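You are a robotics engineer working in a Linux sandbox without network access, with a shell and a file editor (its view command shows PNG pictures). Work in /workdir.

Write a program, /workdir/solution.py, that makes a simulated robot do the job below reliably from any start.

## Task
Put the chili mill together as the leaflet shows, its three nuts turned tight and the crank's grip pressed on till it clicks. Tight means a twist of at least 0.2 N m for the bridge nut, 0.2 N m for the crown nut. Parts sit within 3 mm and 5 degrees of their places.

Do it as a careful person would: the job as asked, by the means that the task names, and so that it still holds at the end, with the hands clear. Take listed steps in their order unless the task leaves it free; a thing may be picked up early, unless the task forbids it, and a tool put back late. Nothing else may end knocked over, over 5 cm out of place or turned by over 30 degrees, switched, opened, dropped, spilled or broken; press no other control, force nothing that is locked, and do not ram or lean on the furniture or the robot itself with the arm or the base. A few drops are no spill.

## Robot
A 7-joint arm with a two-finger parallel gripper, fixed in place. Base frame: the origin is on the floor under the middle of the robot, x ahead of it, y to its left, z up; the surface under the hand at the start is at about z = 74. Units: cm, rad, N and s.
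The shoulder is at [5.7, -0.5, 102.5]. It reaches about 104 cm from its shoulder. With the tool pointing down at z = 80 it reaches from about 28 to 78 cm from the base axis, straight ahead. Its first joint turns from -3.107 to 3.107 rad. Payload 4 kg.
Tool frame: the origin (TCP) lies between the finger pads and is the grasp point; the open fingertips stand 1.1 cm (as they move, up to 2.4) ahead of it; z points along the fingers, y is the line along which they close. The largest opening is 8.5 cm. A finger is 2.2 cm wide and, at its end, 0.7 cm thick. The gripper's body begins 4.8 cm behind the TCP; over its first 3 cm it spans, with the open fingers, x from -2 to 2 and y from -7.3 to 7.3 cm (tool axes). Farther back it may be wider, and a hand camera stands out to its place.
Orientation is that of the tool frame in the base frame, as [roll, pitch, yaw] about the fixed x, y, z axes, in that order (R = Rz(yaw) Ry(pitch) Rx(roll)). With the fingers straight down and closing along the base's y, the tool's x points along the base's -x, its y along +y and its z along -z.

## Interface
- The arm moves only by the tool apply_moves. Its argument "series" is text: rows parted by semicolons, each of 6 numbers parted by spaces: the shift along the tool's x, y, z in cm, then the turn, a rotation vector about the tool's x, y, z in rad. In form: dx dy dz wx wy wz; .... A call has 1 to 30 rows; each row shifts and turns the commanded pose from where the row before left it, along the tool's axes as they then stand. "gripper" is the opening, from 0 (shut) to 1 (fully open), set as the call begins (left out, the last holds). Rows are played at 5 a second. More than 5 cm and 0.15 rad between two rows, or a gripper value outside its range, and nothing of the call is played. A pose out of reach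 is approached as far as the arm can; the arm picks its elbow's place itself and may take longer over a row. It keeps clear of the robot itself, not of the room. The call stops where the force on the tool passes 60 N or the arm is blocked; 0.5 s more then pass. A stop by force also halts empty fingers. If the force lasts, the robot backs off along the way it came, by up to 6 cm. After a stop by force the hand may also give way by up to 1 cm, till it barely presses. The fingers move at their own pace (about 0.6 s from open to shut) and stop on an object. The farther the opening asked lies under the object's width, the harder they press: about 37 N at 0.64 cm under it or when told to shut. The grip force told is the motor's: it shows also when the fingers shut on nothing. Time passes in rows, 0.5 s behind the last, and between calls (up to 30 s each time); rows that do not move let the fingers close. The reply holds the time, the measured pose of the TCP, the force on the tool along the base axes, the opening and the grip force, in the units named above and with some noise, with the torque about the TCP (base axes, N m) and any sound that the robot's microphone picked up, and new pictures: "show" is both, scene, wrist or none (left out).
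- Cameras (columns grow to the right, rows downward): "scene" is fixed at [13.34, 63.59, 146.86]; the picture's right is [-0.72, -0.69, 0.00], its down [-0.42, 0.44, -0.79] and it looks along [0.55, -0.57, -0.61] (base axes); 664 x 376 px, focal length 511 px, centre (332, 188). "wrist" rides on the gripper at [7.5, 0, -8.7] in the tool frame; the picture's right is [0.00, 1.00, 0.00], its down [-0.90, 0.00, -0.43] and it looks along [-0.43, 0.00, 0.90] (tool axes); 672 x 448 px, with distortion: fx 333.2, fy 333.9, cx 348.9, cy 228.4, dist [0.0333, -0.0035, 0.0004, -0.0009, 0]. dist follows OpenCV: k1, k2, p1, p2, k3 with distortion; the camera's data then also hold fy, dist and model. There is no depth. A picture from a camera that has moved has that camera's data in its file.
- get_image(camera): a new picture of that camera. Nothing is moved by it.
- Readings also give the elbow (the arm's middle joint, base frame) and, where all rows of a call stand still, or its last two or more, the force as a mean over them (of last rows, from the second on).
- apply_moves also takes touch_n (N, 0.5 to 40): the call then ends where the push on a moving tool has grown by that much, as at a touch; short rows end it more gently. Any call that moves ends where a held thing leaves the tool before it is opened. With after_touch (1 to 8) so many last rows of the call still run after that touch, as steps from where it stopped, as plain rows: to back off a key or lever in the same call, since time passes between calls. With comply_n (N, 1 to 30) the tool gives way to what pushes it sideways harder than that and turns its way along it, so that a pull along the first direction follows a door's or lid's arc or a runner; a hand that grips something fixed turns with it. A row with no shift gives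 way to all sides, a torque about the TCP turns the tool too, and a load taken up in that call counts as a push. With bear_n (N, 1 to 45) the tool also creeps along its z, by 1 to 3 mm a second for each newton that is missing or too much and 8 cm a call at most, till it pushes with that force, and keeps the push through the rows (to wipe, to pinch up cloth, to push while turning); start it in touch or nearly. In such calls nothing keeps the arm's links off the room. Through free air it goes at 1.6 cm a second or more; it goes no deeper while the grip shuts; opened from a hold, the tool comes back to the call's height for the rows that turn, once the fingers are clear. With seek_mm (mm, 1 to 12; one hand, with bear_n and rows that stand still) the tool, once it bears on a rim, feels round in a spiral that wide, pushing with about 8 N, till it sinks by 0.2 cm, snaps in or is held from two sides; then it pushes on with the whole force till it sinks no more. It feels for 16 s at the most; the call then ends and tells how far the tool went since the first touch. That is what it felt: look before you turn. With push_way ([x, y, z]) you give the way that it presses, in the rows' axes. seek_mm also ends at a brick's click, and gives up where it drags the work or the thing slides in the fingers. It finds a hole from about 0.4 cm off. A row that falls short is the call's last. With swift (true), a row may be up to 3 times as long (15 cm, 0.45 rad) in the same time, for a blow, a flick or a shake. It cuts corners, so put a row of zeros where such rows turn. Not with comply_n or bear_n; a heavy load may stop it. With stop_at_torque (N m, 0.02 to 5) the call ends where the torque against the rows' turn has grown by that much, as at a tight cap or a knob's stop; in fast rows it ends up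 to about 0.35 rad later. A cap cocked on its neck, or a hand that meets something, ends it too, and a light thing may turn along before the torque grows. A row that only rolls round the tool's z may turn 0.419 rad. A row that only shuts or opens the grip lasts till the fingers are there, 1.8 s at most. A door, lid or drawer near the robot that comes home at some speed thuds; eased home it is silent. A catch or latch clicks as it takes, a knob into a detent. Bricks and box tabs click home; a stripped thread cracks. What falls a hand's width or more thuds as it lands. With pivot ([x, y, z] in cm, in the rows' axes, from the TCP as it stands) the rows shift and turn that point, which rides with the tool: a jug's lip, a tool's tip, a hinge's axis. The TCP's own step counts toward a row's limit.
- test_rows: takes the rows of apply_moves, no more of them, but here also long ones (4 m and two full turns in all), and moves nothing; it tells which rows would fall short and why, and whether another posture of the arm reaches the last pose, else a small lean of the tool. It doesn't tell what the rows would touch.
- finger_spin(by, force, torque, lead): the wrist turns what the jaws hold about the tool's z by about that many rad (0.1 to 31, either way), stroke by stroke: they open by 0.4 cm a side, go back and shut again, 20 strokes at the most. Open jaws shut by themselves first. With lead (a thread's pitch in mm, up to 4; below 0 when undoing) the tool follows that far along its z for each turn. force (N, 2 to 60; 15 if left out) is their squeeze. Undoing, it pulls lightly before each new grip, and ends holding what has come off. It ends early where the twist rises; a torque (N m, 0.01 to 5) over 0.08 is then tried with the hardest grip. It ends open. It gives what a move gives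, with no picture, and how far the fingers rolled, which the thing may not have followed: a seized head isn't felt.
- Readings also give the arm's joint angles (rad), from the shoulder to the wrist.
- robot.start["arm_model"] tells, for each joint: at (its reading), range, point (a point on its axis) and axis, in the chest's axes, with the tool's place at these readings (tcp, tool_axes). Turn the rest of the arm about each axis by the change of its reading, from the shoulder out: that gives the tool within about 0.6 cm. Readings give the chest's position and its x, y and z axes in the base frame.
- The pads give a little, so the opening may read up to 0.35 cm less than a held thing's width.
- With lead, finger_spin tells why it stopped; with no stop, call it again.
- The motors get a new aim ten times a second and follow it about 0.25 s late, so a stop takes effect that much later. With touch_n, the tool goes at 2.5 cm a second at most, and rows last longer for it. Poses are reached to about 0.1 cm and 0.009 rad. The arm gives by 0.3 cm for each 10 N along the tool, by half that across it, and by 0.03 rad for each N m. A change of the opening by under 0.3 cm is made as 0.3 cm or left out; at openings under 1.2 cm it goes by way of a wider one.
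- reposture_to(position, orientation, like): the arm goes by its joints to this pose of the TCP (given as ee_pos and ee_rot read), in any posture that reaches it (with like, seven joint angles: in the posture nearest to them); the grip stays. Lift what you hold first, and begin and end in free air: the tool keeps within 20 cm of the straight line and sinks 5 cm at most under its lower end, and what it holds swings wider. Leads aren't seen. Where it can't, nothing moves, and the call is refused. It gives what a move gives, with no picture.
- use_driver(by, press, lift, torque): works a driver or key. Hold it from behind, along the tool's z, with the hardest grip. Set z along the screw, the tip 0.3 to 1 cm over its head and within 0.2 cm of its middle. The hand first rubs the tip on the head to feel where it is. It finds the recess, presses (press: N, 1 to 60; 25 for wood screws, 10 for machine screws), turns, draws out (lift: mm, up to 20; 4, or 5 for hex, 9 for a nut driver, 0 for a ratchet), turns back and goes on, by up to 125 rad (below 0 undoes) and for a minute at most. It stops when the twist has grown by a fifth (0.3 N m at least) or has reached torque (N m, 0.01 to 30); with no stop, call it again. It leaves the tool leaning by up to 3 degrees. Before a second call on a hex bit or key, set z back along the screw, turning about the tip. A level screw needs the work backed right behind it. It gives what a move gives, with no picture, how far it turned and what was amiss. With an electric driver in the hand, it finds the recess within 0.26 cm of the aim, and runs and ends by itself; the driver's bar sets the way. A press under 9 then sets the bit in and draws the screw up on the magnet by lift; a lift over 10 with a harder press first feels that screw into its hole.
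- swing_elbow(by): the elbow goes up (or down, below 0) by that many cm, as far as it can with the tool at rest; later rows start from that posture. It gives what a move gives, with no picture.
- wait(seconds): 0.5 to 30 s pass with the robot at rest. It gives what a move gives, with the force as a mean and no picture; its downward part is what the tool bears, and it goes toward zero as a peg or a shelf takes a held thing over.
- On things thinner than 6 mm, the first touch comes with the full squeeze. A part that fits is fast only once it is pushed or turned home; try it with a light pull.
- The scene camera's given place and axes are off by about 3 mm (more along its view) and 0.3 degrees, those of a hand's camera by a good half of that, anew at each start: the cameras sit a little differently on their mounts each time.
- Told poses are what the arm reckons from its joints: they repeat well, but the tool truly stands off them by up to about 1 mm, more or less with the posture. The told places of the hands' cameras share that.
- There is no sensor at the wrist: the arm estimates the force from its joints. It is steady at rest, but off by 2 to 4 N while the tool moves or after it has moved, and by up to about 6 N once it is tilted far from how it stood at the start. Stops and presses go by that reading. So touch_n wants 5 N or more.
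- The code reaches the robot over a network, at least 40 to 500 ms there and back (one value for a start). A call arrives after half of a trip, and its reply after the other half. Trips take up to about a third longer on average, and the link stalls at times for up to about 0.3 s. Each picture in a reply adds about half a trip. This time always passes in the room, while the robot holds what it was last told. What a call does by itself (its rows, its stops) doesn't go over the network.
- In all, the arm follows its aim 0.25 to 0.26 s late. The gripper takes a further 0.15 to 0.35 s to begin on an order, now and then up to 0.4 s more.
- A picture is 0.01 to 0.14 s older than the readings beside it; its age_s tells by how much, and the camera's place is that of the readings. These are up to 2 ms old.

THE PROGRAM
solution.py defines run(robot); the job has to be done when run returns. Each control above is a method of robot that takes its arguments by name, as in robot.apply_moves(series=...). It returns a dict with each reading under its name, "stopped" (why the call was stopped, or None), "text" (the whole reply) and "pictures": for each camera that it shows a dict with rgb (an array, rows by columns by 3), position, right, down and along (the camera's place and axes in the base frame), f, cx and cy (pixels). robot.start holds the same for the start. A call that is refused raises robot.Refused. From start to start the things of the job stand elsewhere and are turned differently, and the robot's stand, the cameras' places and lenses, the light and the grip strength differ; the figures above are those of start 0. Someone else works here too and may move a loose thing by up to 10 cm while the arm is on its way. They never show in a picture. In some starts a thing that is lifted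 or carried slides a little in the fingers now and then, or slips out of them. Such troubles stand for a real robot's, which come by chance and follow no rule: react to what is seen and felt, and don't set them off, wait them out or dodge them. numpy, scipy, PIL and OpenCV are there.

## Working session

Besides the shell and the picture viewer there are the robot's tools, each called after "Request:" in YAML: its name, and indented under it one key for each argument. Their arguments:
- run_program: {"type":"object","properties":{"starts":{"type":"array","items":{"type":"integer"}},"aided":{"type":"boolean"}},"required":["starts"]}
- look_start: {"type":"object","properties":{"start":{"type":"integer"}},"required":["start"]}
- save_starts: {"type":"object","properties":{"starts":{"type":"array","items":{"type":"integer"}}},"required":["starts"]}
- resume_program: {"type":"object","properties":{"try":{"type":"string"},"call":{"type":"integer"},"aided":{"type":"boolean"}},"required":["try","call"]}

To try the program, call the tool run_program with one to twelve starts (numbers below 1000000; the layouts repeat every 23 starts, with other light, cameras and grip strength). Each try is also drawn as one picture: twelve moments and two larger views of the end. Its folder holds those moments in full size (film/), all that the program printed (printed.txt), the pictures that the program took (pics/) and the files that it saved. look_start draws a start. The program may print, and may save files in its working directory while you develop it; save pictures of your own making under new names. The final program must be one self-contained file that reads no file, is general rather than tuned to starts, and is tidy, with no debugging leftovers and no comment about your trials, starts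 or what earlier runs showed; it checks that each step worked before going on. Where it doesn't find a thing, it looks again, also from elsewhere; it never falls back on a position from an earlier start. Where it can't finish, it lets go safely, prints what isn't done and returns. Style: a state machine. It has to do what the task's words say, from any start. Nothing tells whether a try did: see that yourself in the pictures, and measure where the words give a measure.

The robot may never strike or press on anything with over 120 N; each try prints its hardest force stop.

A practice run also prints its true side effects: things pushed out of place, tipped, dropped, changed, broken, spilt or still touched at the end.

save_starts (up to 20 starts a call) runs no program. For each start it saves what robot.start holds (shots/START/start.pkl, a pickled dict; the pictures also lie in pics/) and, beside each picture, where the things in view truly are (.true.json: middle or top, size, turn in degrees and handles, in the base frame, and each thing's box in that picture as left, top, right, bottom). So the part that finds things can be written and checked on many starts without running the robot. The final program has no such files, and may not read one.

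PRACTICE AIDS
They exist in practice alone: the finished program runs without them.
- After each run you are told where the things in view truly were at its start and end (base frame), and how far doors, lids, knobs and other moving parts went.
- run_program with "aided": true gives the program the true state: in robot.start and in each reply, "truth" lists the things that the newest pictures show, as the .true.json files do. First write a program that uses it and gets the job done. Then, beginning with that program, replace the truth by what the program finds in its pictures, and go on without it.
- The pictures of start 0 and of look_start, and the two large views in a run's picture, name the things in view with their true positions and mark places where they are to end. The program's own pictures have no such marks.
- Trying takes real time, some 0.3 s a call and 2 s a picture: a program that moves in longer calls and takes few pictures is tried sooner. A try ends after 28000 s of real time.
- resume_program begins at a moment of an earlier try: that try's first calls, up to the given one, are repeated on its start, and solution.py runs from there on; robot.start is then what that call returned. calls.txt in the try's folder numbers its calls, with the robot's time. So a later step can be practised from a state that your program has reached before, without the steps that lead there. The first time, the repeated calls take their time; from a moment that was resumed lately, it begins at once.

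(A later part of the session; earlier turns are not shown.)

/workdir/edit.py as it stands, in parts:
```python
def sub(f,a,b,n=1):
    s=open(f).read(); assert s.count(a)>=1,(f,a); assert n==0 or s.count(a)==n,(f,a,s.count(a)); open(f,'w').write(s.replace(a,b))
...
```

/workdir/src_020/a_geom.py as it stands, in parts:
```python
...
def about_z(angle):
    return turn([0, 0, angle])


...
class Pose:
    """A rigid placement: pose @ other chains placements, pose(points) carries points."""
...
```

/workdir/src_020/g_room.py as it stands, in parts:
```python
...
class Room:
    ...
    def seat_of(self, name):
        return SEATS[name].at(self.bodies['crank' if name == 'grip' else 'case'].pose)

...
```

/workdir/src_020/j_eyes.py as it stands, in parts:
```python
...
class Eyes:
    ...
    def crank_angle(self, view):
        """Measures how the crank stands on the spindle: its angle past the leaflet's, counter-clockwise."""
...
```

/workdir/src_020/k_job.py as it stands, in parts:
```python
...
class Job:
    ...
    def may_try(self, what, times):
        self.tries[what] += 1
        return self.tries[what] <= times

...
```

```bash
cd /workdir && sed -n 1,420p src/k_job.py
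```

```text
# ---------------------------------------------------------------- the job

SQUEEZE = 0.8
TOUCH = 6.0
STILL = [np.zeros(6)]
THREAD_PITCH = 1.25
SNUG, TIGHT = 0.07, 0.3
MOST_TROUBLES = 15


class Job:
    """The state machine: each state is a method that does one step, checks it and returns the next state."""

    def __init__(self, robot):
        self.arm = Arm(robot)
        self.room = Room(self.arm)
        self.eyes, self.planner = Eyes(self.room), Planner(self.room)
        self.tries, self.fast = collections.Counter(), set()
        self.name = self.pick = self.seat = self.put = self.load = self.share = self.origin = None
        self.mounting = self.rescuing = False

    def run(self):
        state = self.survey
        while state:
            try:
                state = state()
            except Trouble as trouble:
                print(f'{state.__name__}: {trouble}')
                if state in (self.give_up, self.finish):
                    return
                state = self.recover if self.may_try('job', MOST_TROUBLES) else self.give_up

    def may_try(self, what, times):
        self.tries[what] += 1
        return self.tries[what] <= times

    # ---- finding out what to do

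    def survey(self):
        """Looks at everything anew; at the mill first, if its place is known."""
        known = 'case' in self.room.bodies
        if known:
            self.eyes.locate_mill()
        self.eyes.survey([name for name in ('leaflet', 'case') if name not in self.room.bodies] + self.room.loose)
        if 'case' not in self.room.bodies:
            raise Trouble('the case is not in sight')
        return self.choose if known else self.locate_case

    def locate_case(self):
        self.eyes.locate_mill()
        return self.choose

    def choose(self):
        room = self.room
        if not room.loose:
            return self.finish
        if not room.mounted and not self.planner.reaches_nuts(room.bodies['case'].pose):
            return self.plan_case_move
        name = self.name = room.loose[0]
        may_be_in = room.at_seat(name) if name in room.bodies else self.tries['take', name]
        if may_be_in and self.may_try(('found in', name), 2):
            room.place(name, room.bodies[name].pose if name in room.bodies else room.seat_of(name).poses[0])
            return self.verify
        if name not in room.bodies:
            raise Trouble(f'the {name} is not in sight')
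        return self.plan_mounting

    def begin(self, name, plan, mounting=False):
        """Takes up a plan for moving a thing, if there is one."""
        if plan:
            self.name, (self.pick, self.seat), self.mounting, self.rescuing = name, plan, mounting, False
        return bool(plan)

    def begin_clearing(self, names):
        """Takes up a plan for moving one of these things out of the way."""
        for name in names[:3]:
            self.eyes.inspect(name)
            if self.may_try(('shift', name), 4) and self.begin(name, self.planner.shifting(name)):
                return True
        return False

    def plan_mounting(self):
        name, planner = self.name, self.planner
        self.eyes.notice_changes(self.arm.look_from_above())
        self.eyes.inspect(name)
        if (self.begin(name, planner.mounting(name), mounting=True)
                or self.begin_clearing(planner.in_the_way(name, planner.mounting))
                or self.may_try(('shift', name), 5) and self.begin(name, planner.shifting(name))
                or self.begin_clearing(planner.in_the_way(name, planner.shifting))):
            return self.take
        raise Trouble(f'there is no way to mount the {name}')

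    def plan_case_move(self):
        """Brings a case that stands out of reach nearer, after clearing its new place."""
        pose, there = self.planner.nearer_place()
        if there:
            self.room.place('moved case', pose)
            try:
                found = self.begin_clearing(there)
            finally:
                del self.room.bodies['moved case']
        else:
            found = self.begin('case', self.planner.transfer('case', [Seat([pose])], lambda g: 0.8 < abs(g.pitch) < 1.3))
        if not found:
            raise Trouble('the case cannot be brought in reach')
        return self.take

    # ---- moving a part

    @property
    def width(self):
        return self.pick.grasp.hold.width

    def holds_it(self):
        return -0.35 < self.arm.opening - self.width < 0.4

    def check_hold(self):
        if not self.holds_it():
            raise Trouble(f'the {self.name} is not between the fingers')

    def tool_before(self, distance):
        """The tool's pose with the held part that far before its seat."""
        return self.put.pose.shifted(-self.seat.way * distance) @ self.load.pose.inverse()

    def left_to_go(self):
        return float((self.put.pose.t - (self.arm.pose @ self.load.pose).t) @ self.seat.way)

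    def take(self):
        name, pick = self.name, self.pick
        self.room.travel(pick.tool.shifted(-BACK_OFF * pick.tool.axis), pick.opening)
        body, self.origin = self.room.bodies[name], self.eyes.confirm(name)
        if self.origin is None:
            if not self.may_try(('confirm', name), 6):
                raise Trouble(f'the {name} is not where it was measured')
            return self.locate_case if name == 'case' else self.choose
        tool = self.origin @ body.pose.inverse() @ pick.tool
        self.arm.go(tool.shifted(-2.5 * tool.axis), tool, step=0.5, touch_n=10)
        self.arm.settle(tool)
        self.arm.set_opening(self.width - SQUEEZE)
        self.check_hold()
        if name == 'case':
            return self.move_case
        self.tries['take', name] += 1
        del self.room.bodies[name]
        off = self.arm.pose.local(tool.t) * (1, 0, 1)
        self.load, self.share = self.eyes.in_hand(Body(body.shape, Pose(off) @ pick.grasp.pose.inverse()), self.arm.look())
        return self.lift

    def move_case(self):
        """Takes the case, held low by its spindle, just clear of the board to its new place."""
        start, goal = self.arm.pose, self.seat.poses[0] @ self.pick.grasp.pose
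        self.arm.follow([start.shifted(1.5 * UP), goal.shifted(1.5 * UP), goal], step=0.7, rest=1)
        self.room.place('case', self.arm.pose @ self.pick.grasp.pose.inverse())
        self.arm.set_opening(self.width + 2 * LET_GO)
        self.room.back_off()
        if not self.may_try('case move', 4):
            raise Trouble('the case does not come along')
        return self.locate_case

    def lift(self):
        """Raises the held part off the table, or off the rod that it is on."""
        part = Body(self.load.shape, self.arm.pose @ self.load.pose)
        case = self.room.bodies['case']
        if self.name != 'till' and self.room.over_case(part.middle) and part.lowest > case.lowest + 4:
            self.arm.go(self.arm.pose.shifted(max(1.0, case.highest + 1.5 - part.lowest) * UP), step=0.4, touch_n=9)
        else:
            self.arm.go(self.arm.pose.shifted(3 * UP), step=0.8)
        if self.rescuing:
            self.room.unwind(self.load)
        return self.carry

    def carry(self):
        puts = (self.planner.put(self.name, self.load.pose.inverse(), self.width, self.seat, margin=m) for m in (0.1, -0.05))
        self.put = next(filter(None, puts), None)
        if self.put is None:
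            raise Trouble(f'the {self.name} cannot be put down as it is held')
        self.room.carry(self.tool_before(self.put.start), self.width, self.load)
        return self.align

    def align(self):
        """Measures the held part and the mill in one picture."""
        view, before = self.arm.look(), self.load
        self.check_hold()
        self.load, self.share = self.eyes.in_hand(self.load, view, self.share)
        if self.mounting:
            if not self.eyes.mill_again(view, self.load):
                raise Trouble('the mill is not where it was')
            self.seat = self.room.seat_of(self.name)
            self.put.pose = min(self.seat.poses, key=lambda pose: norm(pose.step_from(self.put.pose)[3:]))
        elif self.eyes.notice_changes(view):
            raise Trouble('things have been moved')
        change = self.load.pose.step_from(before.pose)
        if (norm(change[:3]) > 0.4 or norm(change[3:]) > 0.05) and self.may_try(('slide', self.name), 4):
            return self.carry
        return self.insert

    def is_home(self):
        return self.left_to_go() < self.put.early + 0.35

    def feed(self):
        """Moves the part along its way in, slowly where it may meet something, till it is there or touches."""
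        entry, end = self.seat.entry, self.put.early or -0.3
        for goal, step in ((entry - 0.8, 0.1), (end + 0.8, 0.4), (end, 0.1)):
            if end <= goal < self.left_to_go() - 0.05:
                if not self.arm.follow([self.tool_before(goal)], step=step, touch_n=TOUCH):
                    break
        self.check_hold()
        return self.is_home()

    def feel_in(self):
        """Feels round for the hole. Returns whether the part went in."""
        reply = self.arm.bear(self.seat.way, 8, STILL * 10, seek_mm=4)
        self.check_hold()
        if norm(cross(self.put.pose.t - (self.arm.pose @ self.load.pose).t, self.seat.way)) > 0.7:
            raise Trouble(f'the {self.name} has slid off beside its seat')
        if 'sank' in reply['text']:
            return True
        self.arm.follow([self.tool_before(self.left_to_go() + 0.1)], step=0.2)
        return self.left_to_go() < self.seat.entry - (0.1 if self.name == 'crown' else 0.5)

    def insert(self):
        attempt = self.tries['insert', self.name] % 3
        if self.name == 'till':
            self.put.pose = self.put.pose.shifted(UP * (0, 0.12, -0.1)[attempt])
        start = self.tool_before(self.seat.entry + 0.6)
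        self.arm.go(start, step=1.0, rest=1)
        self.arm.settle(start)
        home = self.feed()
        if not self.mounting or (home and not self.seat.threaded):
            return self.release
        if self.seat.threaded and self.left_to_go() < 0:
            raise Trouble(f'the {self.name} drops over the thread')
        if self.name != 'till' and self.feel_in():
            if self.seat.threaded:
                return self.screw
            if self.is_home() or self.feed() or self.feel_in() and self.is_home() or attempt == 2:
                return self.release
        self.tries['insert', self.name] += 1
        self.arm.go(self.tool_before(self.put.start), step=0.4, rest=1, touch_n=12)
        if attempt == 2:
            raise Trouble(f'the {self.name} does not go in')
        return self.align

    def release(self):
        self.room.place(self.name, self.arm.pose @ self.load.pose if self.name == 'till' else self.put.pose)
        self.load = None
        self.arm.set_opening(self.width + LET_GO)
        self.room.back_off()
        if not self.mounting:
            return self.survey if self.rescuing else self.choose
        return {'till': self.push_till, 'grip': self.press_grip}.get(self.name, self.verify)

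    # ---- making parts fast

    def nut_tool(self):
        """The easiest plumb pose of the tool round the nut in its seat."""
        hold = HOLDS[kind_of(self.name)][0]
        poses = [pose @ hold.frame @ Pose(UP * (0.7 - tip_reach(hold.width))) for pose in self.room.seat_of(self.name).poses]
        return min(poses, key=self.arm.strain), hold.width

    def spin(self, torque):
        """Turns the nut between the fingers clockwise and draws the hand off. Returns whether it took that torque."""
        for _ in range(5):
            reply = self.arm.call('finger_spin', by=20, force=15, torque=torque, lead=THREAD_PITCH)
            if reply['stopped'] or reply['fingers rolled'] < 10:
                break
        self.arm.set_opening(HOLDS[kind_of(self.name)][0].width + 1.3)
        self.room.back_off()
        return 'rose to the torque' in reply['text']

    def screw(self):
        """Spins the nut, which the fingers have set on its thread, down."""
        tool, hold, nut = self.arm.pose, self.pick.grasp.hold, self.put.pose.shifted(UP * self.left_to_go())
        self.load = None
        self.room.place(self.name, self.put.pose)
        square = Pose(nut(hold.frame.t + UP * (tip_reach(hold.width) - 0.7)), swing(tool.axis, -nut.axis) @ tool.R)
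        if angle_between(tool.axis, square.axis) > 0.035 or tool.t[2] > square.t[2] + 0.25:
            self.arm.set_opening(self.width + LET_GO)
            self.arm.go(square, rest=1)
        if self.name == 'crown':
            self.spin(SNUG)
            return self.check_crank
        if self.spin(TIGHT):
            self.fast.add(self.name)
        return self.verify

    def tighten(self):
        """Takes hold of the nut on its thread and turns it tight."""
        if not self.may_try(('tighten', self.name), 8):
            raise Trouble(f'the {self.name} does not get tight')
        tool, width = self.nut_tool()
        tool = tool.shifted(UP * np.clip(self.room.bodies[self.name].lowest - self.room.seat_of(self.name).poses[0].t[2], 0, 0.6))
        self.room.travel(tool.shifted(BACK_OFF * UP), width + 2)
        self.arm.go(tool, step=0.5, touch_n=10)
        self.arm.settle(tool)
        if self.spin(TIGHT):
            self.fast.add(self.name)
        return self.check_crank if self.name == 'crown' else self.verify

    def check_crank(self):
        """Looks whether the crank has kept the leaflet's angle while the crown nut was turned."""
        view = self.eyes.vantage('crank', self.room.bodies['crank'], 19, [])
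        if not self.eyes.mill_again(view):
            self.eyes.locate_mill()
        angle = self.eyes.crank_angle(view)
        least, most = (-2.5, 2.5) if 'crown' in self.fast else (-0.5, 2.0)
        if not least < np.degrees(angle) < most and self.may_try('square', 4):
            return self.square_crank
        return self.verify if 'crown' in self.fast else self.tighten

    def square_crank(self):
        """Turns the crank to the leaflet's angle by closing the fingers on its pin where that should stand."""
        home = self.room.seat_of('crank').poses[0] @ Pose(R=about_z(np.radians(0.8)))
        off = CRANK_THROW * abs(wrap(home.yaw - self.room.bodies['crank'].pose.yaw))
        tool = home @ Pose((CRANK_THROW, 0, PIN_FOOT + 0.6 + tip_reach(0.6)), HAND_DOWN)
        leans = [Pose(tool.t, turn(lean * home.R[:, 1]) @ tool.R @ about_z(flip))
                 for lean in (0, 0.2, -0.2, 0.4, -0.4) for flip in (0, np.pi)]
        tool = min(leans, key=lambda pose: self.planner.effort(pose, pose.shifted(BACK_OFF * UP)))
        tool = tool.shifted((home((CRANK_THROW, 0, 0)) - tool(UP * (tip_reach(0.6) - 0.7))) * LEVEL)
        self.fast.discard('crown')
        self.room.travel(tool.shifted(BACK_OFF * UP), min(FULL_OPENING, 2.4 + 2 * off))
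        self.arm.go(tool, step=0.5, touch_n=10)
        self.arm.settle(tool)
        self.arm.set_opening(0.3)
        self.arm.set_opening(2.0)
        self.room.place('crank', home)
        self.room.back_off()
        return self.check_crank

    def push_till(self):
        """Pushes the till the rest of its way by the knob."""
        seat = self.room.seat_of('till')
        out = float((seat.poses[0].t - self.room.bodies['till'].pose.t) @ seat.way)
        tool = self.planner.poke('till', seat.poses[0]((0, -6.63, 1.57)), seat.way, out + 0.8)
        start = tool.shifted(-seat.way * (out + 0.8))
        self.room.travel(start.shifted(4 * UP), 0.0)
        self.arm.go(start, step=0.8, touch_n=10)
        if self.arm.follow([tool.shifted(-0.6 * seat.way)], step=0.4, touch_n=8):
            self.arm.follow([tool], step=0.1, touch_n=TOUCH)
        self.room.place('till', seat.poses[0].shifted(self.arm.pose.t - tool.t))
        self.arm.go(self.arm.pose.shifted(-seat.way), self.arm.pose.shifted(4 * UP - seat.way), step=1.0)
        return self.verify

    def press_grip(self):
        """Presses the grip down on its pin, harder and harder, till it clicks."""
        top = self.room.seat_of('grip').poses[0]((0, 0, 2 * SHAPES['grip'].half[2]))
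        tool = self.planner.poke('grip', top, -UP, 3.0)
        self.room.travel(tool.shifted(3 * UP), 0.0)
        self.arm.follow([tool.shifted(-0.3 * UP)], step=0.15, touch_n=TOUCH)
        for force in (15, 25, 35, 45):
            if 'snap' not in self.arm.reply['text']:
                self.arm.bear(-UP, force, STILL * 8)
        if 'snap' in self.arm.reply['text'] or self.arm.pose.t[2] < tool.t[2] + 0.1:
            self.fast.add('grip')
        self.arm.go(self.arm.pose.shifted(4 * UP), step=1.0)
        return self.verify

    # ---- checking

    def verify(self):
        """Looks whether the part sits in its seat, and has it made fast if it is not yet."""
        name, views, off = self.name, [], None
        fasten = {'till': self.push_till, 'grip': self.press_grip}.get(name, self.tighten if SEATS[name].threaded else None)
        while len(views) < 2 and (off is None or off > 0.28):
            body = self.room.bodies[name]
            views.append(self.eyes.vantage(name, body, 15 + 0.9 * body.shape.reach, views))
            if not self.eyes.mill_again(views[-1]):
                self.eyes.locate_mill()
            off = self.eyes.off_seat(name, views)
        if off is None:
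            del self.room.bodies[name]
            self.fast.discard(name)
            raise Trouble(f'the {name} is not in its seat')
        if off <= 0.28 and (name in self.fast or name == 'till' or not fasten):
            self.room.mounted.append(name)
            return self.choose
        if fasten and self.may_try(('fasten', name), 3):
            return fasten
        raise Trouble(f'the {name} stands {off:.1f} cm out of its seat')

    def recover(self):
        """Gets the hand free, with what it holds set down, and looks at everything anew."""
        self.arm.play(STILL * 3)
        if self.load and self.holds_it() and self.may_try(('rescue', self.name), 3):
            return self.set_aside
        self.empty_hand()
        self.room.back_off()
        return self.survey

    def empty_hand(self):
        """Lowers what the hand still holds till it rests on something, and opens."""
        if self.load and self.holds_it():
            self.arm.follow([self.arm.pose.shifted(-30 * UP)], step=0.3, touch_n=TOUCH)
            self.room.place(self.name, self.arm.pose @ self.load.pose)
        self.load = None
        self.arm.set_opening(self.arm.opening + 1.2)

    def set_aside(self):
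        """Finds a place to set the held part down: a free spot, or where it was taken from."""
        self.mounting, self.rescuing = False, True
        for view in (self.arm.look_from_above(), self.arm.look()):
            self.eyes.notice_changes(view)
        turns = [np.eye(3)] + [turn([0, side * np.pi / 2, 0]) for side in (1, -1) if kind_of(self.name) in ROUND]
        seats = [seat for rotation in turns for seat in self.planner.resting_places(self.name, rotation)]
        for seat in seats + [Seat([self.origin], early=0.3)]:
            if self.planner.put(self.name, self.load.pose.inverse(), self.width, seat):
                self.seat = seat
                return self.lift
        raise Trouble(f'there is no place to set the {self.name} down')

    def give_up(self):
        print('not done:', ', '.join(self.room.loose))
        self.empty_hand()
        return self.finish

    def finish(self):
        self.room.back_off(6.0)
        if not self.room.loose:
```

```bash
cd /workdir && sed -n 420,430p src/k_job.py; cat devwrap.py; grep -n "crank_angle" -A22 src/j_eyes.py | head -60; for d in runs/020_*; do echo $d; grep -E "crank_angle|STATE (square_crank|check_crank|tighten)" $d/log.txt | tail -12 | tr '\n' '|' | cut -c1-700; echo; done
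```

```text
        if not self.room.loose:
            print('the mill is put together')


def run(robot):
    Job(robot).run()


# ================= DEV ONLY
import pickle as _pk, time as _tm, traceback as _tb
_LOG=open('log.txt','w'); _SHOTS=[]; _J={}
def log(*a):
    print(*a,file=_LOG,flush=True)
np.set_printoptions(precision=2,suppress=True,linewidth=200)
_TN={'till':'spice till','cone':'cone burr','ring':'ring burr','sleeve':'spacer sleeve','hopper':'mill hopper','bridge':'mill bridge','nut':'bridge nut','washer':'thrust washer','collar':'setting collar','crank':'mill crank','crown':'crown nut','grip':'crank grip','case':'mill case'}
def _terr(name,pose):
    tr=_J.get('truth') or []; sh=SHAPES[kind_of(name)]; c=pose(sh.middle)
    ts=[t for t in tr if t['name']==_TN.get(kind_of(name))]
    if not ts: return ''
    t=min(ts,key=lambda t:norm(np.array(t['centre'])-c))
    return f"err {c-np.array(t['centre'])} tilt {np.degrees(angle_between(pose.axis,UP)):.0f}/{t['tilt']}"
_call=Arm.call
def _call2(self,control,**a):
    if control=='apply_moves': d=f"{a['series'].count(';')+1} rows "+' '.join(f'{k}={np.round(v,2)}' for k,v in a.items() if k!='series')
    else: d=control+' '+' '.join(f'{k}={np.round(v,2)}' for k,v in a.items())
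    _J['n']=_J.get('n',0)+1
    try: r=_call(self,control,**a)
    except Trouble as e: log('   REFUSED',d,e); raise
    if control=='finger_spin' and not _J.get('keys'): _J['keys']=1; log('KEYS',list(r))
    known=('time_s','ee_pos','ee_rot','ft_force','torque:','width','finger_force','joint angles','elbow','chest','joints allow','mean force')
    extra=' | '.join(l for l in r['text'].splitlines() if not l.startswith(known)).replace('the force on the tool changed by as much as was asked','TOUCH').replace('; the commanded pose is now the measured one','').split('; the commanded pose now')[0]
    log(f"   #{_J['n']} t{r['time_s']:.0f} {d} -> {self.pose.t} F{np.array(r['ft_force']).round(1)} w{self.opening:.2f} {extra}")
    return r
Arm.call=_call2
class _Rob:
    def __init__(s,r): s._r=r
    def __getattr__(s,k): return getattr(s._r,k)
    def get_image(s,**a):
        rep=s._r.get_image(**a); _J['n']=_J.get('n',0)+1; _J['truth']=rep.get('truth'); j=_J['job']; p=dict(rep['pictures'][a['camera']]); p['rgb']=cv2.imencode('.png',p['rgb'])[1]
        pk=lambda q:(q.t,q.R)
        _SHOTS.append(dict(pic=p,tag=_J.get('state'),name=j.name,opening=j.arm.opening if a['camera']=='wrist' else None,truth=rep.get('truth'),q=j.arm.reply['joint angles'],corr=pk(j.arm.correction),
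            bodies={k:pk(b.pose) for k,b in j.room.bodies.items()},load=pk(j.load.pose) if j.load else None,mounted=list(j.room.mounted),n=_J['n']))
        log(f"   #{_J['n']} picture {len(_SHOTS)-1} {a['camera']}"); return rep
def _trace(cls,name,fmt):
    f=getattr(cls,name,None)
    if f is None: return
    def g(self,*a,**k):
        t=_tm.process_time(); r=f(self,*a,**k); log(f'  {name}:',fmt(self,a,r),f'({_tm.process_time()-t:.1f}s)'); return r
    setattr(cls,name,g)
_trace(Finder,'estimate',lambda s,a,r:f"{a[0]} {len(a[1])} views "+(f"merit {r[1]:.2f} at {r[0](SHAPES[kind_of(a[0])].middle)} axis {r[0].axis} {_terr(a[0],r[0])}" if r[0] else 'none'))
_trace(Eyes,'confirm',lambda s,a,r:f"{r.t-s.room.bodies[a[0]].pose.t} {_terr(a[0],r)}" if r else 'GONE')
_trace(Eyes,'in_hand',lambda s,a,r:_SHOTS[-1].update(prior=(a[0].pose.t,a[0].pose.R),held=(r[0].pose.t,r[0].pose.R)) or f"moved {r[0].middle-a[0].middle} turned {np.degrees(turn_vector(r[0].pose.R@a[0].pose.R.T))[1]:.1f} share {r[1]:.2f} {_terr(_J['job'].name,a[1].tool@r[0].pose)}" if r and r[0] else 'LOST')
_trace(Eyes,'mill_again',lambda s,a,r:f"share {r} case {s.room.bodies['case'].pose.t} {np.degrees(s.room.bodies['case'].pose.yaw):.2f}")
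_trace(Planner,'transfer',lambda s,a,r:f"{a[0]} pitch {np.degrees(r[0].grasp.pitch):.0f} cost {r[0].grasp.cost:.1f}+{r[0].cost:.1f} open {r[0].opening:.1f}" if r else a[0]+' NONE')
_trace(Eyes,'off_seat',lambda s,a,r:f"{a[0]} {r if r is None else round(r,2)} {_terr(a[0],s.room.bodies[a[0]].pose)}")
_trace(Eyes,'crank_angle',lambda s,a,r:f"{np.degrees(r):.1f} true {[t['yaw'] for t in _J.get('truth') or [] if t['name'] in('mill crank','mill case')]}")
def _state(name):
    f=getattr(Job,name)
    def g(self,*a):
        _J['state']=name; log(f'== {name} {self.name}'+(f' left {self.left_to_go():.2f}' if self.load and self.put else ''))
        try: return f(self,*a)
        except Trouble as e: log('!! TROUBLE',e); raise
    g.__name__=name; setattr(Job,name,g)
for _n in [n for n,f in vars(Job).items() if callable(f) and f.__code__.co_argcount==1 and not n.startswith('_') and n not in('run','left_to_go','holds_it','check_hold','nut_tool','feed','is_home','feel_in','empty_hand')]: _state(_n)
_choose=Job.choose
def _choose2(self):
    _J.setdefault('saved',{})[_J.get('n',0)]=dict(bodies={k:(b.pose.t,b.pose.R) for k,b in self.room.bodies.items()},mounted=list(self.room.mounted),corr=(self.arm.correction.t,self.arm.correction.R))
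    _pk.dump(_J['saved'],open('saved.pkl','wb')); log('SAVED',_J.get('n',0)); return _choose(self)
Job.choose=_choose2
RESUME=None; QUICK=False
def print(*a,**k):
    import builtins; builtins.print(*a,**(k or dict(file=_LOG,flush=True)))
def run(robot):
    j=_J['job']=Job(_Rob(robot))
    if RESUME:
        n,st=_pk.loads(base64.b64decode(RESUME)); _J['n']=n; j.room.bodies={k:Body(SHAPES[kind_of(k)],Pose(*p)) for k,p in st['bodies'].items()}; j.room.mounted=st['mounted']; j.arm.correction=Pose(*st['corr']); j.eyes.calibrated=True
        first=j.survey
        def once(): del j.survey; return j.choose
        j.survey=once
    if QUICK:
        spin=Job.spin
        def quick(self,torque):
            if self.name=='crown': return spin(self,torque)
            self.arm.call('finger_spin',by=5,force=15,torque=torque,lead=THREAD_PITCH); self.arm.set_opening(HOLDS[kind_of(self.name)][0].width + 1.3); self.room.back_off(); return True
        Job.spin=quick; off=Eyes.off_seat; Eyes.off_seat=lambda s,n,v: (lambda r: r if r is None or 'nut' not in n else r-0.6)(off(s,n,v))
    try: j.run()
    except Exception: log(_tb.format_exc()); print('CRASH')
    finally: _pk.dump(_SHOTS,open('shots.pkl','wb')); log('cpu',_tm.process_time())
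215:    def crank_angle(self, view):
216-        """Measures how the crank stands on the spindle: its angle past the leaflet's, counter-clockwise."""
217-        home, blockers = self.room.seat_of('crank').poses[0], self.room.others('crank', 'leaflet', 'board')
218-
219-        def edges_at(pose):
220-            return [(view, *seen_edges(view, Body(SHAPES['crank'], pose), blockers))]
221-
222-        fits = [pull_to_edges(edges_at, home @ Pose(R=about_z(angle)), [0.03, 0.03, 0.05, 0.01, 0.02, 0.1], (6, 3, 2), home.R)
223-                for angle in np.radians([0, -3, 3, -6, 6, -10, 10, -15, 15, -22, 22])]
224-        pose = max(fits, key=lambda f: f[1] + likeness('crank', f[0], [view], blockers)[1])[0]
225-        self.room.place('crank', pose)
226-        return wrap(pose.yaw - home.yaw)
227-
228-    def off_seat(self, name, views):
229-        """Measures a part that has been put in its seat: how far it stands out, in cm; None if it is not seen there."""
230-        seat, blockers = self.room.seat_of(name), self.room.others(name, 'leaflet', 'board')
231-        body = self.room.bodies[name]
232-        home = min(seat.poses, key=lambda pose: norm(pose.step_from(body.pose)[3:]))
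233-        play = [0.06 + 0.3 * abs(w) for w in seat.way] + [0.02, 0.02, 0.02]
234-        fits = []
235-        for before in (0, 0.4, 0.9, 1.5, 2.3):
236-            pose, share = fit_edges([Body(body.shape, home.shifted(-seat.way * before))], views, play, blockers, (5, 3, 2))
237-            fits.append((share + 0.5 * likeness(kind_of(name), pose, views, blockers)[1] + 0.05 * (before == 0), pose))
runs/020_start161
  crank_angle: -7.2 true [-90.0, -58.0] (0.4s)|  crank_angle: -0.9 true [-90.0, -51.0] (0.4s)|  crank_angle: 0.5 true [-90.0, -50.0] (0.4s)|  crank_angle: -3.0 true [-90.0, -53.0] (0.4s)|  crank_angle: -2.5 true [-90.0, -53.0] (0.4s)|  crank_angle: -1.6 true [-90.0, -52.0] (0.4s)|  crank_angle: -2.3 true [-90.0, -53.0] (0.4s)|

runs/020_start162
  crank_angle: -6.3 true [-90.0, -56.0] (0.4s)|  crank_angle: -0.2 true [-90.0, -50.0] (0.4s)|  crank_angle: -0.2 true [-90.0, -50.0] (0.4s)|

runs/020_start167
  crank_angle: -6.8 true [-90.0, -57.0] (0.4s)|  crank_angle: -1.0 true [-90.0, -51.0] (0.4s)|  crank_angle: 0.3 true [-90.0, -50.0] (0.5s)|  crank_angle: 0.2 true [-90.0, -50.0] (0.4s)|

runs/020_start168
  crank_angle: -7.1 true [-90.0, -57.0] (0.4s)|  crank_angle: 0.1 true [-90.0, -50.0] (0.4s)|  crank_angle: -0.6 true [-90.0, -51.0] (0.4s)|

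runs/020_start169
  crank_angle: -8.1 true [-135.0, -102.0] (0.4s)|  crank_angle: -3.1 true [-135.0, -98.0] (0.4s)|  crank_angle: -1.8 true [-135.0, -96.0] (0.4s)|  crank_angle: -1.9 true [-135.0, -96.0] (0.4s)|  crank_angle: -2.3 true [-135.0, -97.0] (0.3s)|  crank_angle: -2.9 true [-135.0, -97.0] (0.4s)|

runs/020_start172
  crank_angle: -7.8 true [-89.0, -57.0] (0.4s)|  crank_angle: 0.1 true [-89.0, -49.0] (0.4s)|  crank_angle: 0.4 true [-89.0, -49.0] (0.4s)|

runs/020_start175
  crank_angle: -6.8 true [-173.0, -140.0] (0.4s)|  crank_angle: 0.8 true [-173.0, -133.0] (0.4s)|  crank_angle: 1.0 true [-173.0, -133.0] (0.4s)|

runs/020_start176
  crank_angle: -7.4 true [103.0, 135.0] (0.4s)|  crank_angle: -0.2 true [103.0, 142.0] (0.4s)|  crank_angle: -0.8 true [103.0, 142.0] (0.4s)|

runs/020_start177
  crank_angle: -7.2 true [-90.0, -57.0] (0.4s)|  crank_angle: -1.1 true [-90.0, -51.0] (0.4s)|  crank_angle: -1.4 true [-90.0, -50.0] (0.4s)|  crank_angle: -0.4 true [-90.0, -50.0] (0.4s)|  crank_angle: -0.6 true [-90.0, -50.0] (0.3s)|

runs/020_start179
  crank_angle: -14.6 true [-90.0, -65.0] (0.4s)|  crank_angle: 0.4 true [-90.0, -50.0] (0.4s)|  crank_angle: -1.3 true [-90.0, -52.0] (0.4s)|

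runs/020_start181
  crank_angle: -8.0 true [-135.0, -103.0] (0.4s)|  crank_angle: 0.0 true [-135.0, -95.0] (0.4s)|  crank_angle: -2.0 true [-135.0, -97.0] (0.4s)|

runs/020_start182
  crank_angle: -6.8 true [-90.0, -58.0] (0.4s)|  crank_angle: 0.7 true [-90.0, -50.0] (0.4s)|  crank_angle: 0.5 true [-90.0, -50.0] (0.5s)|
```

```bash
cd /workdir && cp z_weights_net3.py src/z_weights.py && python - <<'E'
from edit import *
sub(J,"""        self.mounting = self.rescuing = False

    def run""","""        self.mounting = self.rescuing = False
        self.lead = 0.8

    def run""")
sub(J,"""        angle = self.eyes.crank_angle(view)
        least, most = (-2.5, 2.5) if 'crown' in self.fast else (-0.5, 2.0)
        if not least < np.degrees(angle) < most and self.may_try('square', 4):
            return self.square_crank
        return self.verify if 'crown' in self.fast else self.tighten
""","""        angle, tight = np.degrees(self.eyes.crank_angle(view)), 'crown' in self.fast
        if (-1.7 if tight else -0.5) < angle < 1.8 or not self.may_try('square', 6):
            return self.verify if tight else self.tighten
        if not tight and self.tries['square'] > 1:
            self.lead = np.clip(self.lead + np.clip(0.8 * (0.5 - angle), -2, 2), -3, 5)
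        return self.square_crank
""")
sub(J,"""        \"\"\"Turns the crank to the leaflet's angle by closing the fingers on its pin where that should stand.\"\"\"
        home = self.room.seat_of('crank').poses[0] @ Pose(R=about_z(np.radians(0.8)))
""","""        \"\"\"Turns the crank by closing the fingers on its pin, aiming self.lead degrees past the leaflet's angle.\"\"\"
        home = self.room.seat_of('crank').poses[0] @ Pose(R=about_z(np.radians(self.lead)))
""")
E
python names.py; ./build.sh final; rm -rf src_021; cp -r src src_021; cat src/a_geom.py src/b_models.py src/c_hand.py
```

```text
undefined set()
no attr {'SIGHT', 'CELL'}
unused set()
  3234  14805 230242 solution.py
import base64
import collections
import contextlib
import copy
import functools
import itertools
import math
import zlib

import cv2
import numpy as np
from scipy.spatial import ConvexHull
from scipy.spatial.transform import Rotation

UP = np.array([0.0, 0.0, 1.0])
LEVEL = np.array([1.0, 1.0, 0.0])
HAND_DOWN = np.diag([1.0, -1.0, -1.0])


# ---------------------------------------------------------------- poses

def unit(v):
    v = np.asarray(v, float)
    return v / ((norm(v) if v.ndim == 1 else np.linalg.norm(v, axis=-1, keepdims=True)) + 1e-12)


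def norm(v):
    return math.sqrt(np.dot(v, v))


def cross(a, b):
    (ax, ay, az), (bx, by, bz) = a.tolist(), b.tolist()
    return np.array([ay * bz - az * by, az * bx - ax * bz, ax * by - ay * bx])


def wrap(angle):
    return (angle + np.pi) % (2 * np.pi) - np.pi


def turn(vector):
    return cv2.Rodrigues(np.asarray(vector, float))[0]


def turn_vector(rotation):
    return Rotation.from_matrix(rotation).as_rotvec()


def about_z(angle):
    return turn([0, 0, angle])


def swing(a, b):
    """The shortest rotation that takes direction a to direction b."""
    axis = cross(a, b)
    if norm(axis) < 1e-9:
        return np.eye(3) if np.dot(a, b) > 0 else turn(np.pi * unit(np.cross(a, [0.6, 0.8, 0.01])))
    return turn(axis * (math.atan2(norm(axis), np.dot(a, b)) / norm(axis)))


def angle_between(a, b):
    return math.atan2(norm(cross(a, b)), np.dot(a, b))


class Pose:
    """A rigid placement: pose @ other chains placements, pose(points) carries points."""

    def __init__(self, t=(0, 0, 0), R=None):
        self.t = np.array(t, float)
        self.R = np.eye(3) if R is None else np.array(R, float)

    def __call__(self, points):
        return np.asarray(points, float) @ self.R.T + self.t

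    def __matmul__(self, other):
        return Pose(self(other.t), self.R @ other.R)

    def local(self, points):
        return (np.asarray(points, float) - self.t) @ self.R

    def inverse(self):
        return Pose(-self.t @ self.R, self.R.T)

    def shifted(self, shift):
        return Pose(self.t + shift, self.R)

    def nudged(self, step):
        return Pose(self.t + step[:3], turn(step[3:]) @ self.R)

    def step_from(self, other):
        return np.r_[self.t - other.t, turn_vector(self.R @ other.R.T)]

    @property
    def axis(self):
        return self.R[:, 2]

    @property
    def yaw(self):
        return float(np.arctan2(self.R[1, 0], self.R[0, 0]))


# ---------------------------------------------------------------- solids

def circle(count):
    angles = (np.arange(count) + 0.5) * 2 * np.pi / count
    return np.c_[np.cos(angles), np.sin(angles), np.zeros(count)]


class Box:
    def __init__(self, x, y, z, label=None, at=None):
        self.low, self.high = np.sort([x, y, z]).T.astype(float)
        self.middle, self.half = (self.low + self.high) / 2, (self.high - self.low) / 2
        self.at, self.label = at or Pose(), label
        self.corners = self.at(list(itertools.product(x, y, z)))
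        points, tangents, faces = [], [], []
        for k in range(3):
            count = int(np.clip(self.half[k] / 0.15, 2, 30))
            i, j = np.eye(3)[(k + 1) % 3], np.eye(3)[(k + 2) % 3]
            for a, b, s in itertools.product((-1, 1), (-1, 1), (np.arange(count) + 0.5) * 2 / count - 1):
                points.append(self.middle + self.half * (a * i + b * j + 0.94 * s * np.eye(3)[k]))
                tangents.append(np.eye(3)[k])
                faces.append((a * i, b * j))
        self.points, self.tangents, self.faces = self.at(points), tangents @ self.at.R.T, faces @ self.at.R.T

    def distance(self, points):
        q = np.abs(self.at.local(points) - self.middle) - self.half
        outside = np.maximum(q, 0)
        deepest = np.maximum(np.maximum(q[..., 0], q[..., 1]), q[..., 2])
        return np.sqrt(np.einsum('...k,...k', outside, outside)) + np.minimum(deepest, 0)

    def edges(self, eye):
        facing = np.einsum('nfk,nk->nf', self.faces, eye - self.points) > 0
        return self.points, self.tangents, facing.any(1)

    def surface(self, step):
        axes = [np.linspace(a, b, int(np.ceil((b - a) / step)) + 1) for a, b in zip(self.low, self.high)]
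        grid = self.at(np.stack(np.meshgrid(*axes), -1).reshape(-1, 3))
        return grid[self.distance(grid) > -1e-6]


class Turned:
    """A solid of revolution; its outline (radius, height) runs counter-clockwise."""
    CELL = 0.02

    def __init__(self, outline, at=None, label=None):
        self.outline = np.array(outline, float)
        self.at, self.label = at or Pose(), label
        self.ends = np.roll(self.outline, -1, 0)
        along = unit(self.ends - self.outline)
        self.normals = np.c_[along[:, 1], -along[:, 0]]
        self.corners = self.at(np.concatenate([circle(32) * r + UP * z for r, z in self.outline if r > 0]))
        points, tangents, faces, sharp = [], [], [], []
        for i, (r, z) in enumerate(self.outline):
            if r > 0:
                ring = circle(int(np.clip(r * 30, 16, 72)))
                pair = self.normals[[i - 1, i]]
                points.append(ring * r + UP * z)
                tangents.append(np.cross(UP, ring))
                faces.append(np.stack([ring * a + UP * b for a, b in pair], 1))
                sharp.append(np.full(len(ring), pair[0] @ pair[1] < 0.5))
        self.points, self.tangents, self.faces, self.sharp = map(np.concatenate, (points, tangents, faces, sharp))
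        lengths = np.linalg.norm(self.ends - self.outline, axis=1)
        counts = np.where((np.abs(self.normals[:, 0]) > 0.3) & (self.outline[:, 0] + self.ends[:, 0] > 0),
                          np.clip(np.round(lengths / 0.2), 1, 16), 0).astype(int)
        self.side = np.repeat(np.arange(len(counts)), counts)
        share = np.concatenate([(np.arange(n) + 0.5) / max(n, 1) for n in counts])[:, None]
        self.side_points = self.outline[self.side] * (1 - share) + self.ends[self.side] * share
        self.field = None

    def _build_field(self):
        self.origin = np.array([0.0, self.outline[:, 1].min() - 1])
        shape = np.ceil((self.outline.max(0) + 1 - self.origin) / self.CELL).astype(int)
        grid = np.stack(np.meshgrid(*map(np.arange, shape), indexing='ij'), -1) * self.CELL + self.origin
        nearest, inside = np.full(shape, np.inf), np.zeros(shape, bool)
        for a, b in zip(self.outline, self.ends):
            if a[0] > 0 or b[0] > 0:
                share = np.clip((grid - a) @ (b - a) / ((b - a) @ (b - a)), 0, 1)
                nearest = np.minimum(nearest, np.linalg.norm(grid - a - share[..., None] * (b - a), axis=-1))
            if a[1] != b[1]:
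                level = (grid[..., 1] - a[1]) / (b[1] - a[1])
                spans = (a[1] > grid[..., 1]) != (b[1] > grid[..., 1])
                inside ^= spans & (grid[..., 0] < a[0] + level * (b[0] - a[0]))
        self.field = np.where(inside, -nearest, nearest)

    def distance(self, points):
        if self.field is None:
            self._build_field()
        p = self.at.local(points)
        r, z = np.hypot(p[..., 0], p[..., 1]) / self.CELL, (p[..., 2] - self.origin[1]) / self.CELL
        i, j = np.minimum(r, self.field.shape[0] - 1), np.clip(z, 0, self.field.shape[1] - 1)
        return self.field[(i + 0.5).astype(int), (j + 0.5).astype(int)] + np.hypot(r - i, z - j) * self.CELL

    def edges(self, eye):
        eye = self.at.local(eye)
        facing = np.einsum('nfk,nk->nf', self.faces, eye - self.points) > 0
        shown = np.where(self.sharp, facing.any(1), facing[:, 0] != facing[:, 1])
        points, tangents, valid = [self.points], [self.tangents], [shown]
        (r, z), (nr, nz) = self.side_points.T, self.normals[self.side].T
        cosine = (nr * r + nz * (z - eye[2])) / (nr * np.hypot(eye[0], eye[1]) + 1e-9)
        for sign in (-1, 1):
            angle = np.arctan2(eye[1], eye[0]) + sign * np.arccos(np.clip(cosine, -1, 1))
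            c, s = np.cos(angle), np.sin(angle)
            points.append(np.c_[r * c, r * s, z])
            tangents.append(np.c_[-nz * c, -nz * s, nr])
            valid.append((np.abs(cosine) < 1) & (nr > 0))
        return self.at(np.concatenate(points)), np.concatenate(tangents) @ self.at.R.T, np.concatenate(valid)

    def surface(self, step):
        rings = []
        for a, b in zip(self.outline, self.ends):
            if a[0] > 0 or b[0] > 0:
                for r, z in np.linspace(a, b, int(np.ceil(norm(b - a) / step)), endpoint=False):
                    rings.append(circle(max(1, int(np.ceil(2 * np.pi * r / step)))) * r + UP * z)
        return self.at(np.concatenate(rings))


def rod(radius, low, high, x=0.0, y=0.0, label=None):
    return Turned([(0, low), (radius, low), (radius, high), (0, high)], Pose((x, y, 0)), label)


def tube(inner, outer, low, high, label=None):
    return Turned([(inner, low), (outer, low), (outer, high), (inner, high)], label=label)


class Shape:
    """A union of solids. Bores (x, y, z, radius, facing up or down) are holes that only show as rims."""
    SIGHT = np.r_[0.12, 0.25, 0.4, 0.6, 0.85, np.arange(1.2, 16, 0.45)]

    def __init__(self, solids, bores=()):
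        self.solids, self.bores = solids, bores
        corners = np.concatenate([s.corners for s in solids])
        self.corners = corners[ConvexHull(corners).vertices]
        self.middle = (self.corners.min(0) + self.corners.max(0)) / 2
        self.half = self.corners.max(0) - self.middle
        self.reach = float(np.linalg.norm(self.corners - self.middle, axis=1).max())
        self._surfaces = {}

    def seams(self):
        """For each solid, the edge points that merge into a neighbour of the same material."""
        seams = []
        for solid in self.solids:
            points = solid.edges(UP)[0][:len(solid.points)]
            merged = np.zeros(len(points), bool)
            for other in self.solids:
                if other is not solid and other.label == solid.label:
                    merged |= other.distance(points) < 0.015
            seams.append(merged)
        return seams

    def distance(self, points):
        return np.min([s.distance(points) for s in self.solids], axis=0)

    def rough_field(self):
        """A coarse grid of distances round the shape: its corner, its cell and the values."""
        cell = max(0.2, self.reach / 40)
        low = self.middle - self.half - 3.2
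        grid = np.stack(np.meshgrid(*[np.arange(0, 2 * h + 6.4 + cell, cell) for h in self.half], indexing='ij'), -1)
        return low, cell, self.distance(grid + low)

    def least_distance(self, points, cap):
        """The least distance from the points to the shape, or cap if that is less."""
        low, cell, field = self.rough_field
        index = ((points - low) / cell + 0.5).astype(int).T
        inside = np.flatnonzero(((index > 0) & (index < np.array(field.shape)[:, None])).all(0))
        rough = field[tuple(index[:, inside])]
        near = inside[rough < min(cap, rough.min(initial=cap) + cell) + cell]
        return min(cap, self.distance(points[near]).min()) if len(near) else cap

    def surface(self, step=0.4):
        if step not in self._surfaces:
            points = np.concatenate([s.surface(step) for s in self.solids])
            self._surfaces[step] = points[self.distance(points) > -0.05]
        return self._surfaces[step]

    def all_edges(self, eye):
        found = []
        for solid, seams in zip(self.solids, self.seams):
            points, tangents, shown = solid.edges(eye)
            shown[:len(seams)] &= ~seams
            found.append((points, tangents, shown))
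        ring = circle(20)
        for x, y, z, radius, up in self.bores:
            found.append((ring * radius + (x, y, z), np.cross(UP, ring), np.full(20, (eye[2] - z) * up > 0)))
        return map(np.concatenate, zip(*found))

    def hides(self, points, eye, slack=0.0):
        """Which of the points (in this shape's frame) it hides from the eye; slack thickens it away from them."""
        rays = unit(eye - points)
        offset = self.middle - points
        nearest = np.einsum('nk,nk->n', offset, rays)
        near = np.einsum('nk,nk->n', offset, offset) - nearest ** 2 < self.reach ** 2
        start = np.maximum(nearest[near] - self.reach, 0)
        steps = start[:, None] + self.SIGHT[self.SIGHT < 2 * self.reach + 0.5]
        hidden = np.zeros(len(points), bool)
        distances = self.distance(points[near, None] + steps[..., None] * rays[near, None])
        hidden[near] = (distances < slack * (steps > 1.5) - 0.025).any(1)
        return hidden


class Body:
    """A shape at a place."""

    def __init__(self, shape, pose):
        self.shape, self.pose = shape, pose
        self.middle = pose(shape.middle)
        heights = shape.corners @ pose.R[2] + pose.t[2]
        self.lowest, self.highest = float(heights.min()), float(heights.max())

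    def hides(self, points, eye):
        return self.shape.hides(self.pose.local(points), self.pose.local(eye), 0.13)


# ---------------------------------------------------------------- what things look like (cm)

LABELS = ('other', 'board', 'leaflet', 'plate', 'wood', 'seat', 'rods', 'till', 'knob', 'cone', 'ring', 'sleeve',
          'hopper', 'bridge', 'nut', 'washer', 'collar', 'crank', 'crown', 'grip', 'bore')
BACKDROP = ('other', 'board', 'plate', 'wood', 'hopper', 'bridge')

POST_X, POST_TOP, STUD_TOP, SPINDLE_TOP = 5.7, 13.4, 15.7, 18.3
CASE_FEET, APRON_TOP, CASE_TOP, CASE_FRONT, SEAT_TOP = 0.35, 1.6, 6.6, -5.15, 7.3
CRANK_THROW, CRANK_ANGLE, PIN_FOOT, PIN_TOP = 8.0, np.radians(40), 1.6, 3.6
BOARD_THICKNESS = 1.2

BOARD = Shape(
    [Box((-30, 30), (-16, 16), (0, BOARD_THICKNESS), 'board'), rod(0.65, BOARD_THICKNESS, 2.0, 26, -4.5, 'board'),
     Box((21.6, 22.4), (2.7, 5.3), (BOARD_THICKNESS, 2.3), 'board')]
    + [Box((x - 0.3, x + 0.3), (9.9, 13.1), (BOARD_THICKNESS, 2.2), 'board') for x in (17, 24)]
    + [rod(0.27, BOARD_THICKNESS, 2.2, x, y, 'board') for x, y in ((15, 4), (-21.5, -8.5))])

LEAFLET = Shape([Box((-21, 21), (-0.15, 0.15), (0, length), 'leaflet', Pose((0, foot, 0), turn([lean, 0, 0])))
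                 for foot, length, lean in ((-9.55, 29.7, -0.468), (9.55, 27.1, 0.213))])

CASE = Shape(
    [Box((-7.74, 7.74), (-11.44, 6.44), (CASE_FEET, APRON_TOP), 'plate'),
     Box((-6.9, 6.9), (-5.28, 5.28), (5.05, CASE_TOP), 'wood'),
     Box((-6.8, -2.9), (CASE_FRONT, 5.15), (APRON_TOP, 5.05), 'wood'),
     Box((2.9, 6.8), (CASE_FRONT, 5.15), (APRON_TOP, 5.05), 'wood'),
     Box((-2.9, 2.9), (4.2, 5.15), (APRON_TOP, 5.05), 'wood'),
     tube(2.8, 3.29, CASE_TOP, SEAT_TOP, 'seat'),
     rod(0.4, CASE_TOP, SPINDLE_TOP, label='rods')]
    + [rod(0.65, CASE_TOP, POST_TOP, x, label='rods') for x in (-POST_X, POST_X)]
    + [rod(0.28, POST_TOP, STUD_TOP, x, label='rods') for x in (-POST_X, POST_X)])

SHAPES = {
    'board': BOARD, 'leaflet': LEAFLET, 'case': CASE,
    'till': Shape([Box((-2.72, -2.39), (-4.5, 4.5), (0, 3.1)), Box((2.39, 2.72), (-4.5, 4.5), (0, 3.1)),
                   Box((-2.72, 2.72), (-4.5, -4.17), (0, 3.1)), Box((-2.72, 2.72), (4.17, 4.5), (0, 3.1)),
                   Box((-2.39, 2.39), (-4.17, 4.17), (0, 0.38)),
                   Turned([(0, 0), (0.37, 0), (0.37, 0.8), (0.66, 0.8), (0.89, 1.05), (0.89, 1.9), (0.66, 2.13),
                           (0, 2.13)], Pose((0, -4.5, 1.72), turn([np.pi / 2, 0, 0])), 'knob')]),
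    'cone': Shape([Turned([(0.47, 0), (1.6, 0), (1.6, 0.3), (0.95, 2.0), (0.95, 3.2), (0.47, 3.2)])]),
    'ring': Shape([tube(1.72, 2.6, 0, 2.0)]),
    'sleeve': Shape([tube(0.45, 0.79, 0, 3.5)]),
    'hopper': Shape([Turned([(2.78, 0), (3.02, 0), (3.02, 1.6), (4.7, 4.52), (4.7, 5.8), (4.47, 5.8), (4.47, 4.6),
                             (2.78, 1.7)])]),
    'bridge': Shape([Box((-7, 7), (-1.1, 1.1), (0, 0.8))],
                    [(x, 0, z, r, up) for x, r in ((0, 0.45), (-POST_X, 0.36), (POST_X, 0.36))
                     for z, up in ((0.8, 1), (0, -1))]),
    'nut': Shape([Turned([(0.33, 0), (0.75, 0), (0.75, 0.4), (1.33, 0.4), (1.33, 1.5), (0.33, 1.5)])]),
    'washer': Shape([tube(0.47, 1.09, 0, 0.5)]),
    'collar': Shape([tube(0.48, 1.87, 0, 1.0)]),
    'crank': Shape([tube(0.45, 1.06, 0, PIN_FOOT), Box((0.8, 9.0), (-0.68, 0.68), (1.03, PIN_FOOT)),
                    rod(0.33, PIN_FOOT, PIN_TOP, CRANK_THROW)]),
    'crown': Shape([Turned([(0.42, 0), (1.05, 0), (1.29, 0.27), (1.29, 1.5), (1.08, 1.88), (0.7, 2.2), (0, 2.2),
                            (0, 1.5), (0.42, 1.5)])]),
    'grip': Shape([Turned([(0.42, 0), (1.22, 0), (1.39, 0.25), (1.39, 3.4), (1.17, 3.83), (0.92, 3.97), (0, 3.97),
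                           (0, 2.0), (0.42, 2.0)])]),
}
CASE_BLOCK = Shape(CASE.solids[:6])
ROUND = ('cone', 'ring', 'sleeve', 'hopper', 'nut', 'washer', 'collar', 'crown', 'grip')
EITHER_WAY_UP = ('ring', 'sleeve', 'washer', 'collar', 'bridge')
MOUTHS = {'cone': (0, 3.2), 'sleeve': (0, 3.5), 'nut': (0, 1.5), 'washer': (0, 0.5), 'collar': (0, 1.0), 'crown': (0,),
          'grip': (0,)}
MARKS = {'crank': [((0, 0, PIN_FOOT), UP, 'bore')], 'till': [((0, -6.0, 2.2), UP, 'knob')],
         'case': [((0, 4.3, CASE_TOP), UP, 'wood')],
         **{kind: [(UP * height, UP if height else -UP, 'bore') for height in MOUTHS[kind]] for kind in MOUTHS}}
WAIST = {'nut': 0.95, 'crown': 1.0, 'grip': 1.9}
PARTS = ('till', 'cone', 'ring', 'sleeve', 'hopper', 'bridge', 'first nut', 'second nut', 'washer', 'collar', 'crank',
         'crown', 'grip')


def kind_of(name):
    return name.split()[-1]


def labels_of(kind):
    return {'till': ('till', 'knob'), 'case': ('plate', 'wood', 'seat')}.get(kind, (kind,))


# ---------------------------------------------------------------- the hand, in the tool frame

FULL_OPENING = 8.5
CAMERA_MOUNT = Pose((7.5, 0, -8.765), np.c_[(0, 1, 0), (-0.9023, 0, -0.4311), (-0.4311, 0, 0.9023)])
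HAND_BODY = Shape([Box((-2, 2), (-3.8, 3.8), (-9, -4.8)), rod(3.9, -20, -8.3), rod(4.8, -34, -20),
                   Box((6.0, 10.2), (-1.5, 1.5), (-12.2, -7.9)), Box((3, 8.2), (-4.9, 4.9), (-19.5, -12.6)),
                   Box((-5.6, -3.5), (-2.5, 2.5), (-12.5, -7.6))])
PAD_LINES = (((1.1, 4.919, -2.4), (1.1, 4.919, 0.2), 14), ((1.1, 4.398, -2.4), (1.1, 4.398, 0.2), 14),
             ((-1.1, 4.262, -2.4), (-1.1, 4.262, 0.2), 14), ((-0.4, 4.29, 1.1), (0.4, 4.29, 1.1), 5),
             ((1.1, 4.55, -2.709), (1.1, 4.9, -2.709), 4), ((0.9, 4.35, 0.976), (0.9, 4.8, 0.976), 4),
             ((-1.1, 4.33, -2.692), (-1.1, 4.45, -2.692), 2))


def tip_reach(opening):
    """How far the fingertips stand ahead of the tool point; they swing forward as they close."""
    return 5.7 * np.sqrt(1 - (opening / 11.4 - 0.093) ** 2) - 3.27


def link(a, b, half_width, half_thickness):
    (ya, za), (yb, zb) = a, b
    at = Pose((0, ya, za), turn([np.arctan2(ya - yb, zb - za), 0, 0]))
    return Box((-half_width, half_width), (-half_thickness, half_thickness),
               (-half_thickness, np.hypot(yb - ya, zb - za) + half_thickness), at=at)


@functools.lru_cache(None)
def _fingers(opening):
    h, tip = opening / 2, tip_reach(opening)
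    drive = 0.8 * (1 - opening / FULL_OPENING) - 0.12
    knuckle = np.array([3.06 + 3.17 * np.cos(drive), -8.35 + 3.17 * np.sin(drive)])
    pads, links = [], []
    for side in (-1, 1):
        flip = np.array([side, 1])
        pads += [Box((-1.1, 1.1), (side * h, side * (h + 0.72)), (tip - 3.75, tip)),
                 Box((-0.8, 0.8), (side * (h + 0.72), side * (h + 1.4)), (tip - 4.0, tip - 0.75))]
        links += [Box((-1.35, 1.35), (side * (h + 0.3), side * (h + 2.6)), (tip - 5.6, tip - 4.1)),
                  link(flip * (1.32, -7.75), flip * (h + 0.83, tip - 4.55), 1.95, 0.62),
                  link(flip * knuckle, flip * (h + 2.57, tip - 5.1), 1.4, 0.55),
                  link(flip * (3.06, -8.35), flip * knuckle, 1.0, 0.6)]
    return Shape(pads), Shape(links)


def fingers(opening):
    """The pads and the links that carry them."""
    return _fingers(round(float(np.clip(opening, 0, FULL_OPENING)), 1))


@functools.lru_cache(None)
def hand_points(opening):
    """Surface points of the pads and of the rest of the hand."""
    pads, links = fingers(opening)
    return pads.surface(0.4), np.r_[links.surface(0.9), HAND_BODY.surface(1.3)]
```

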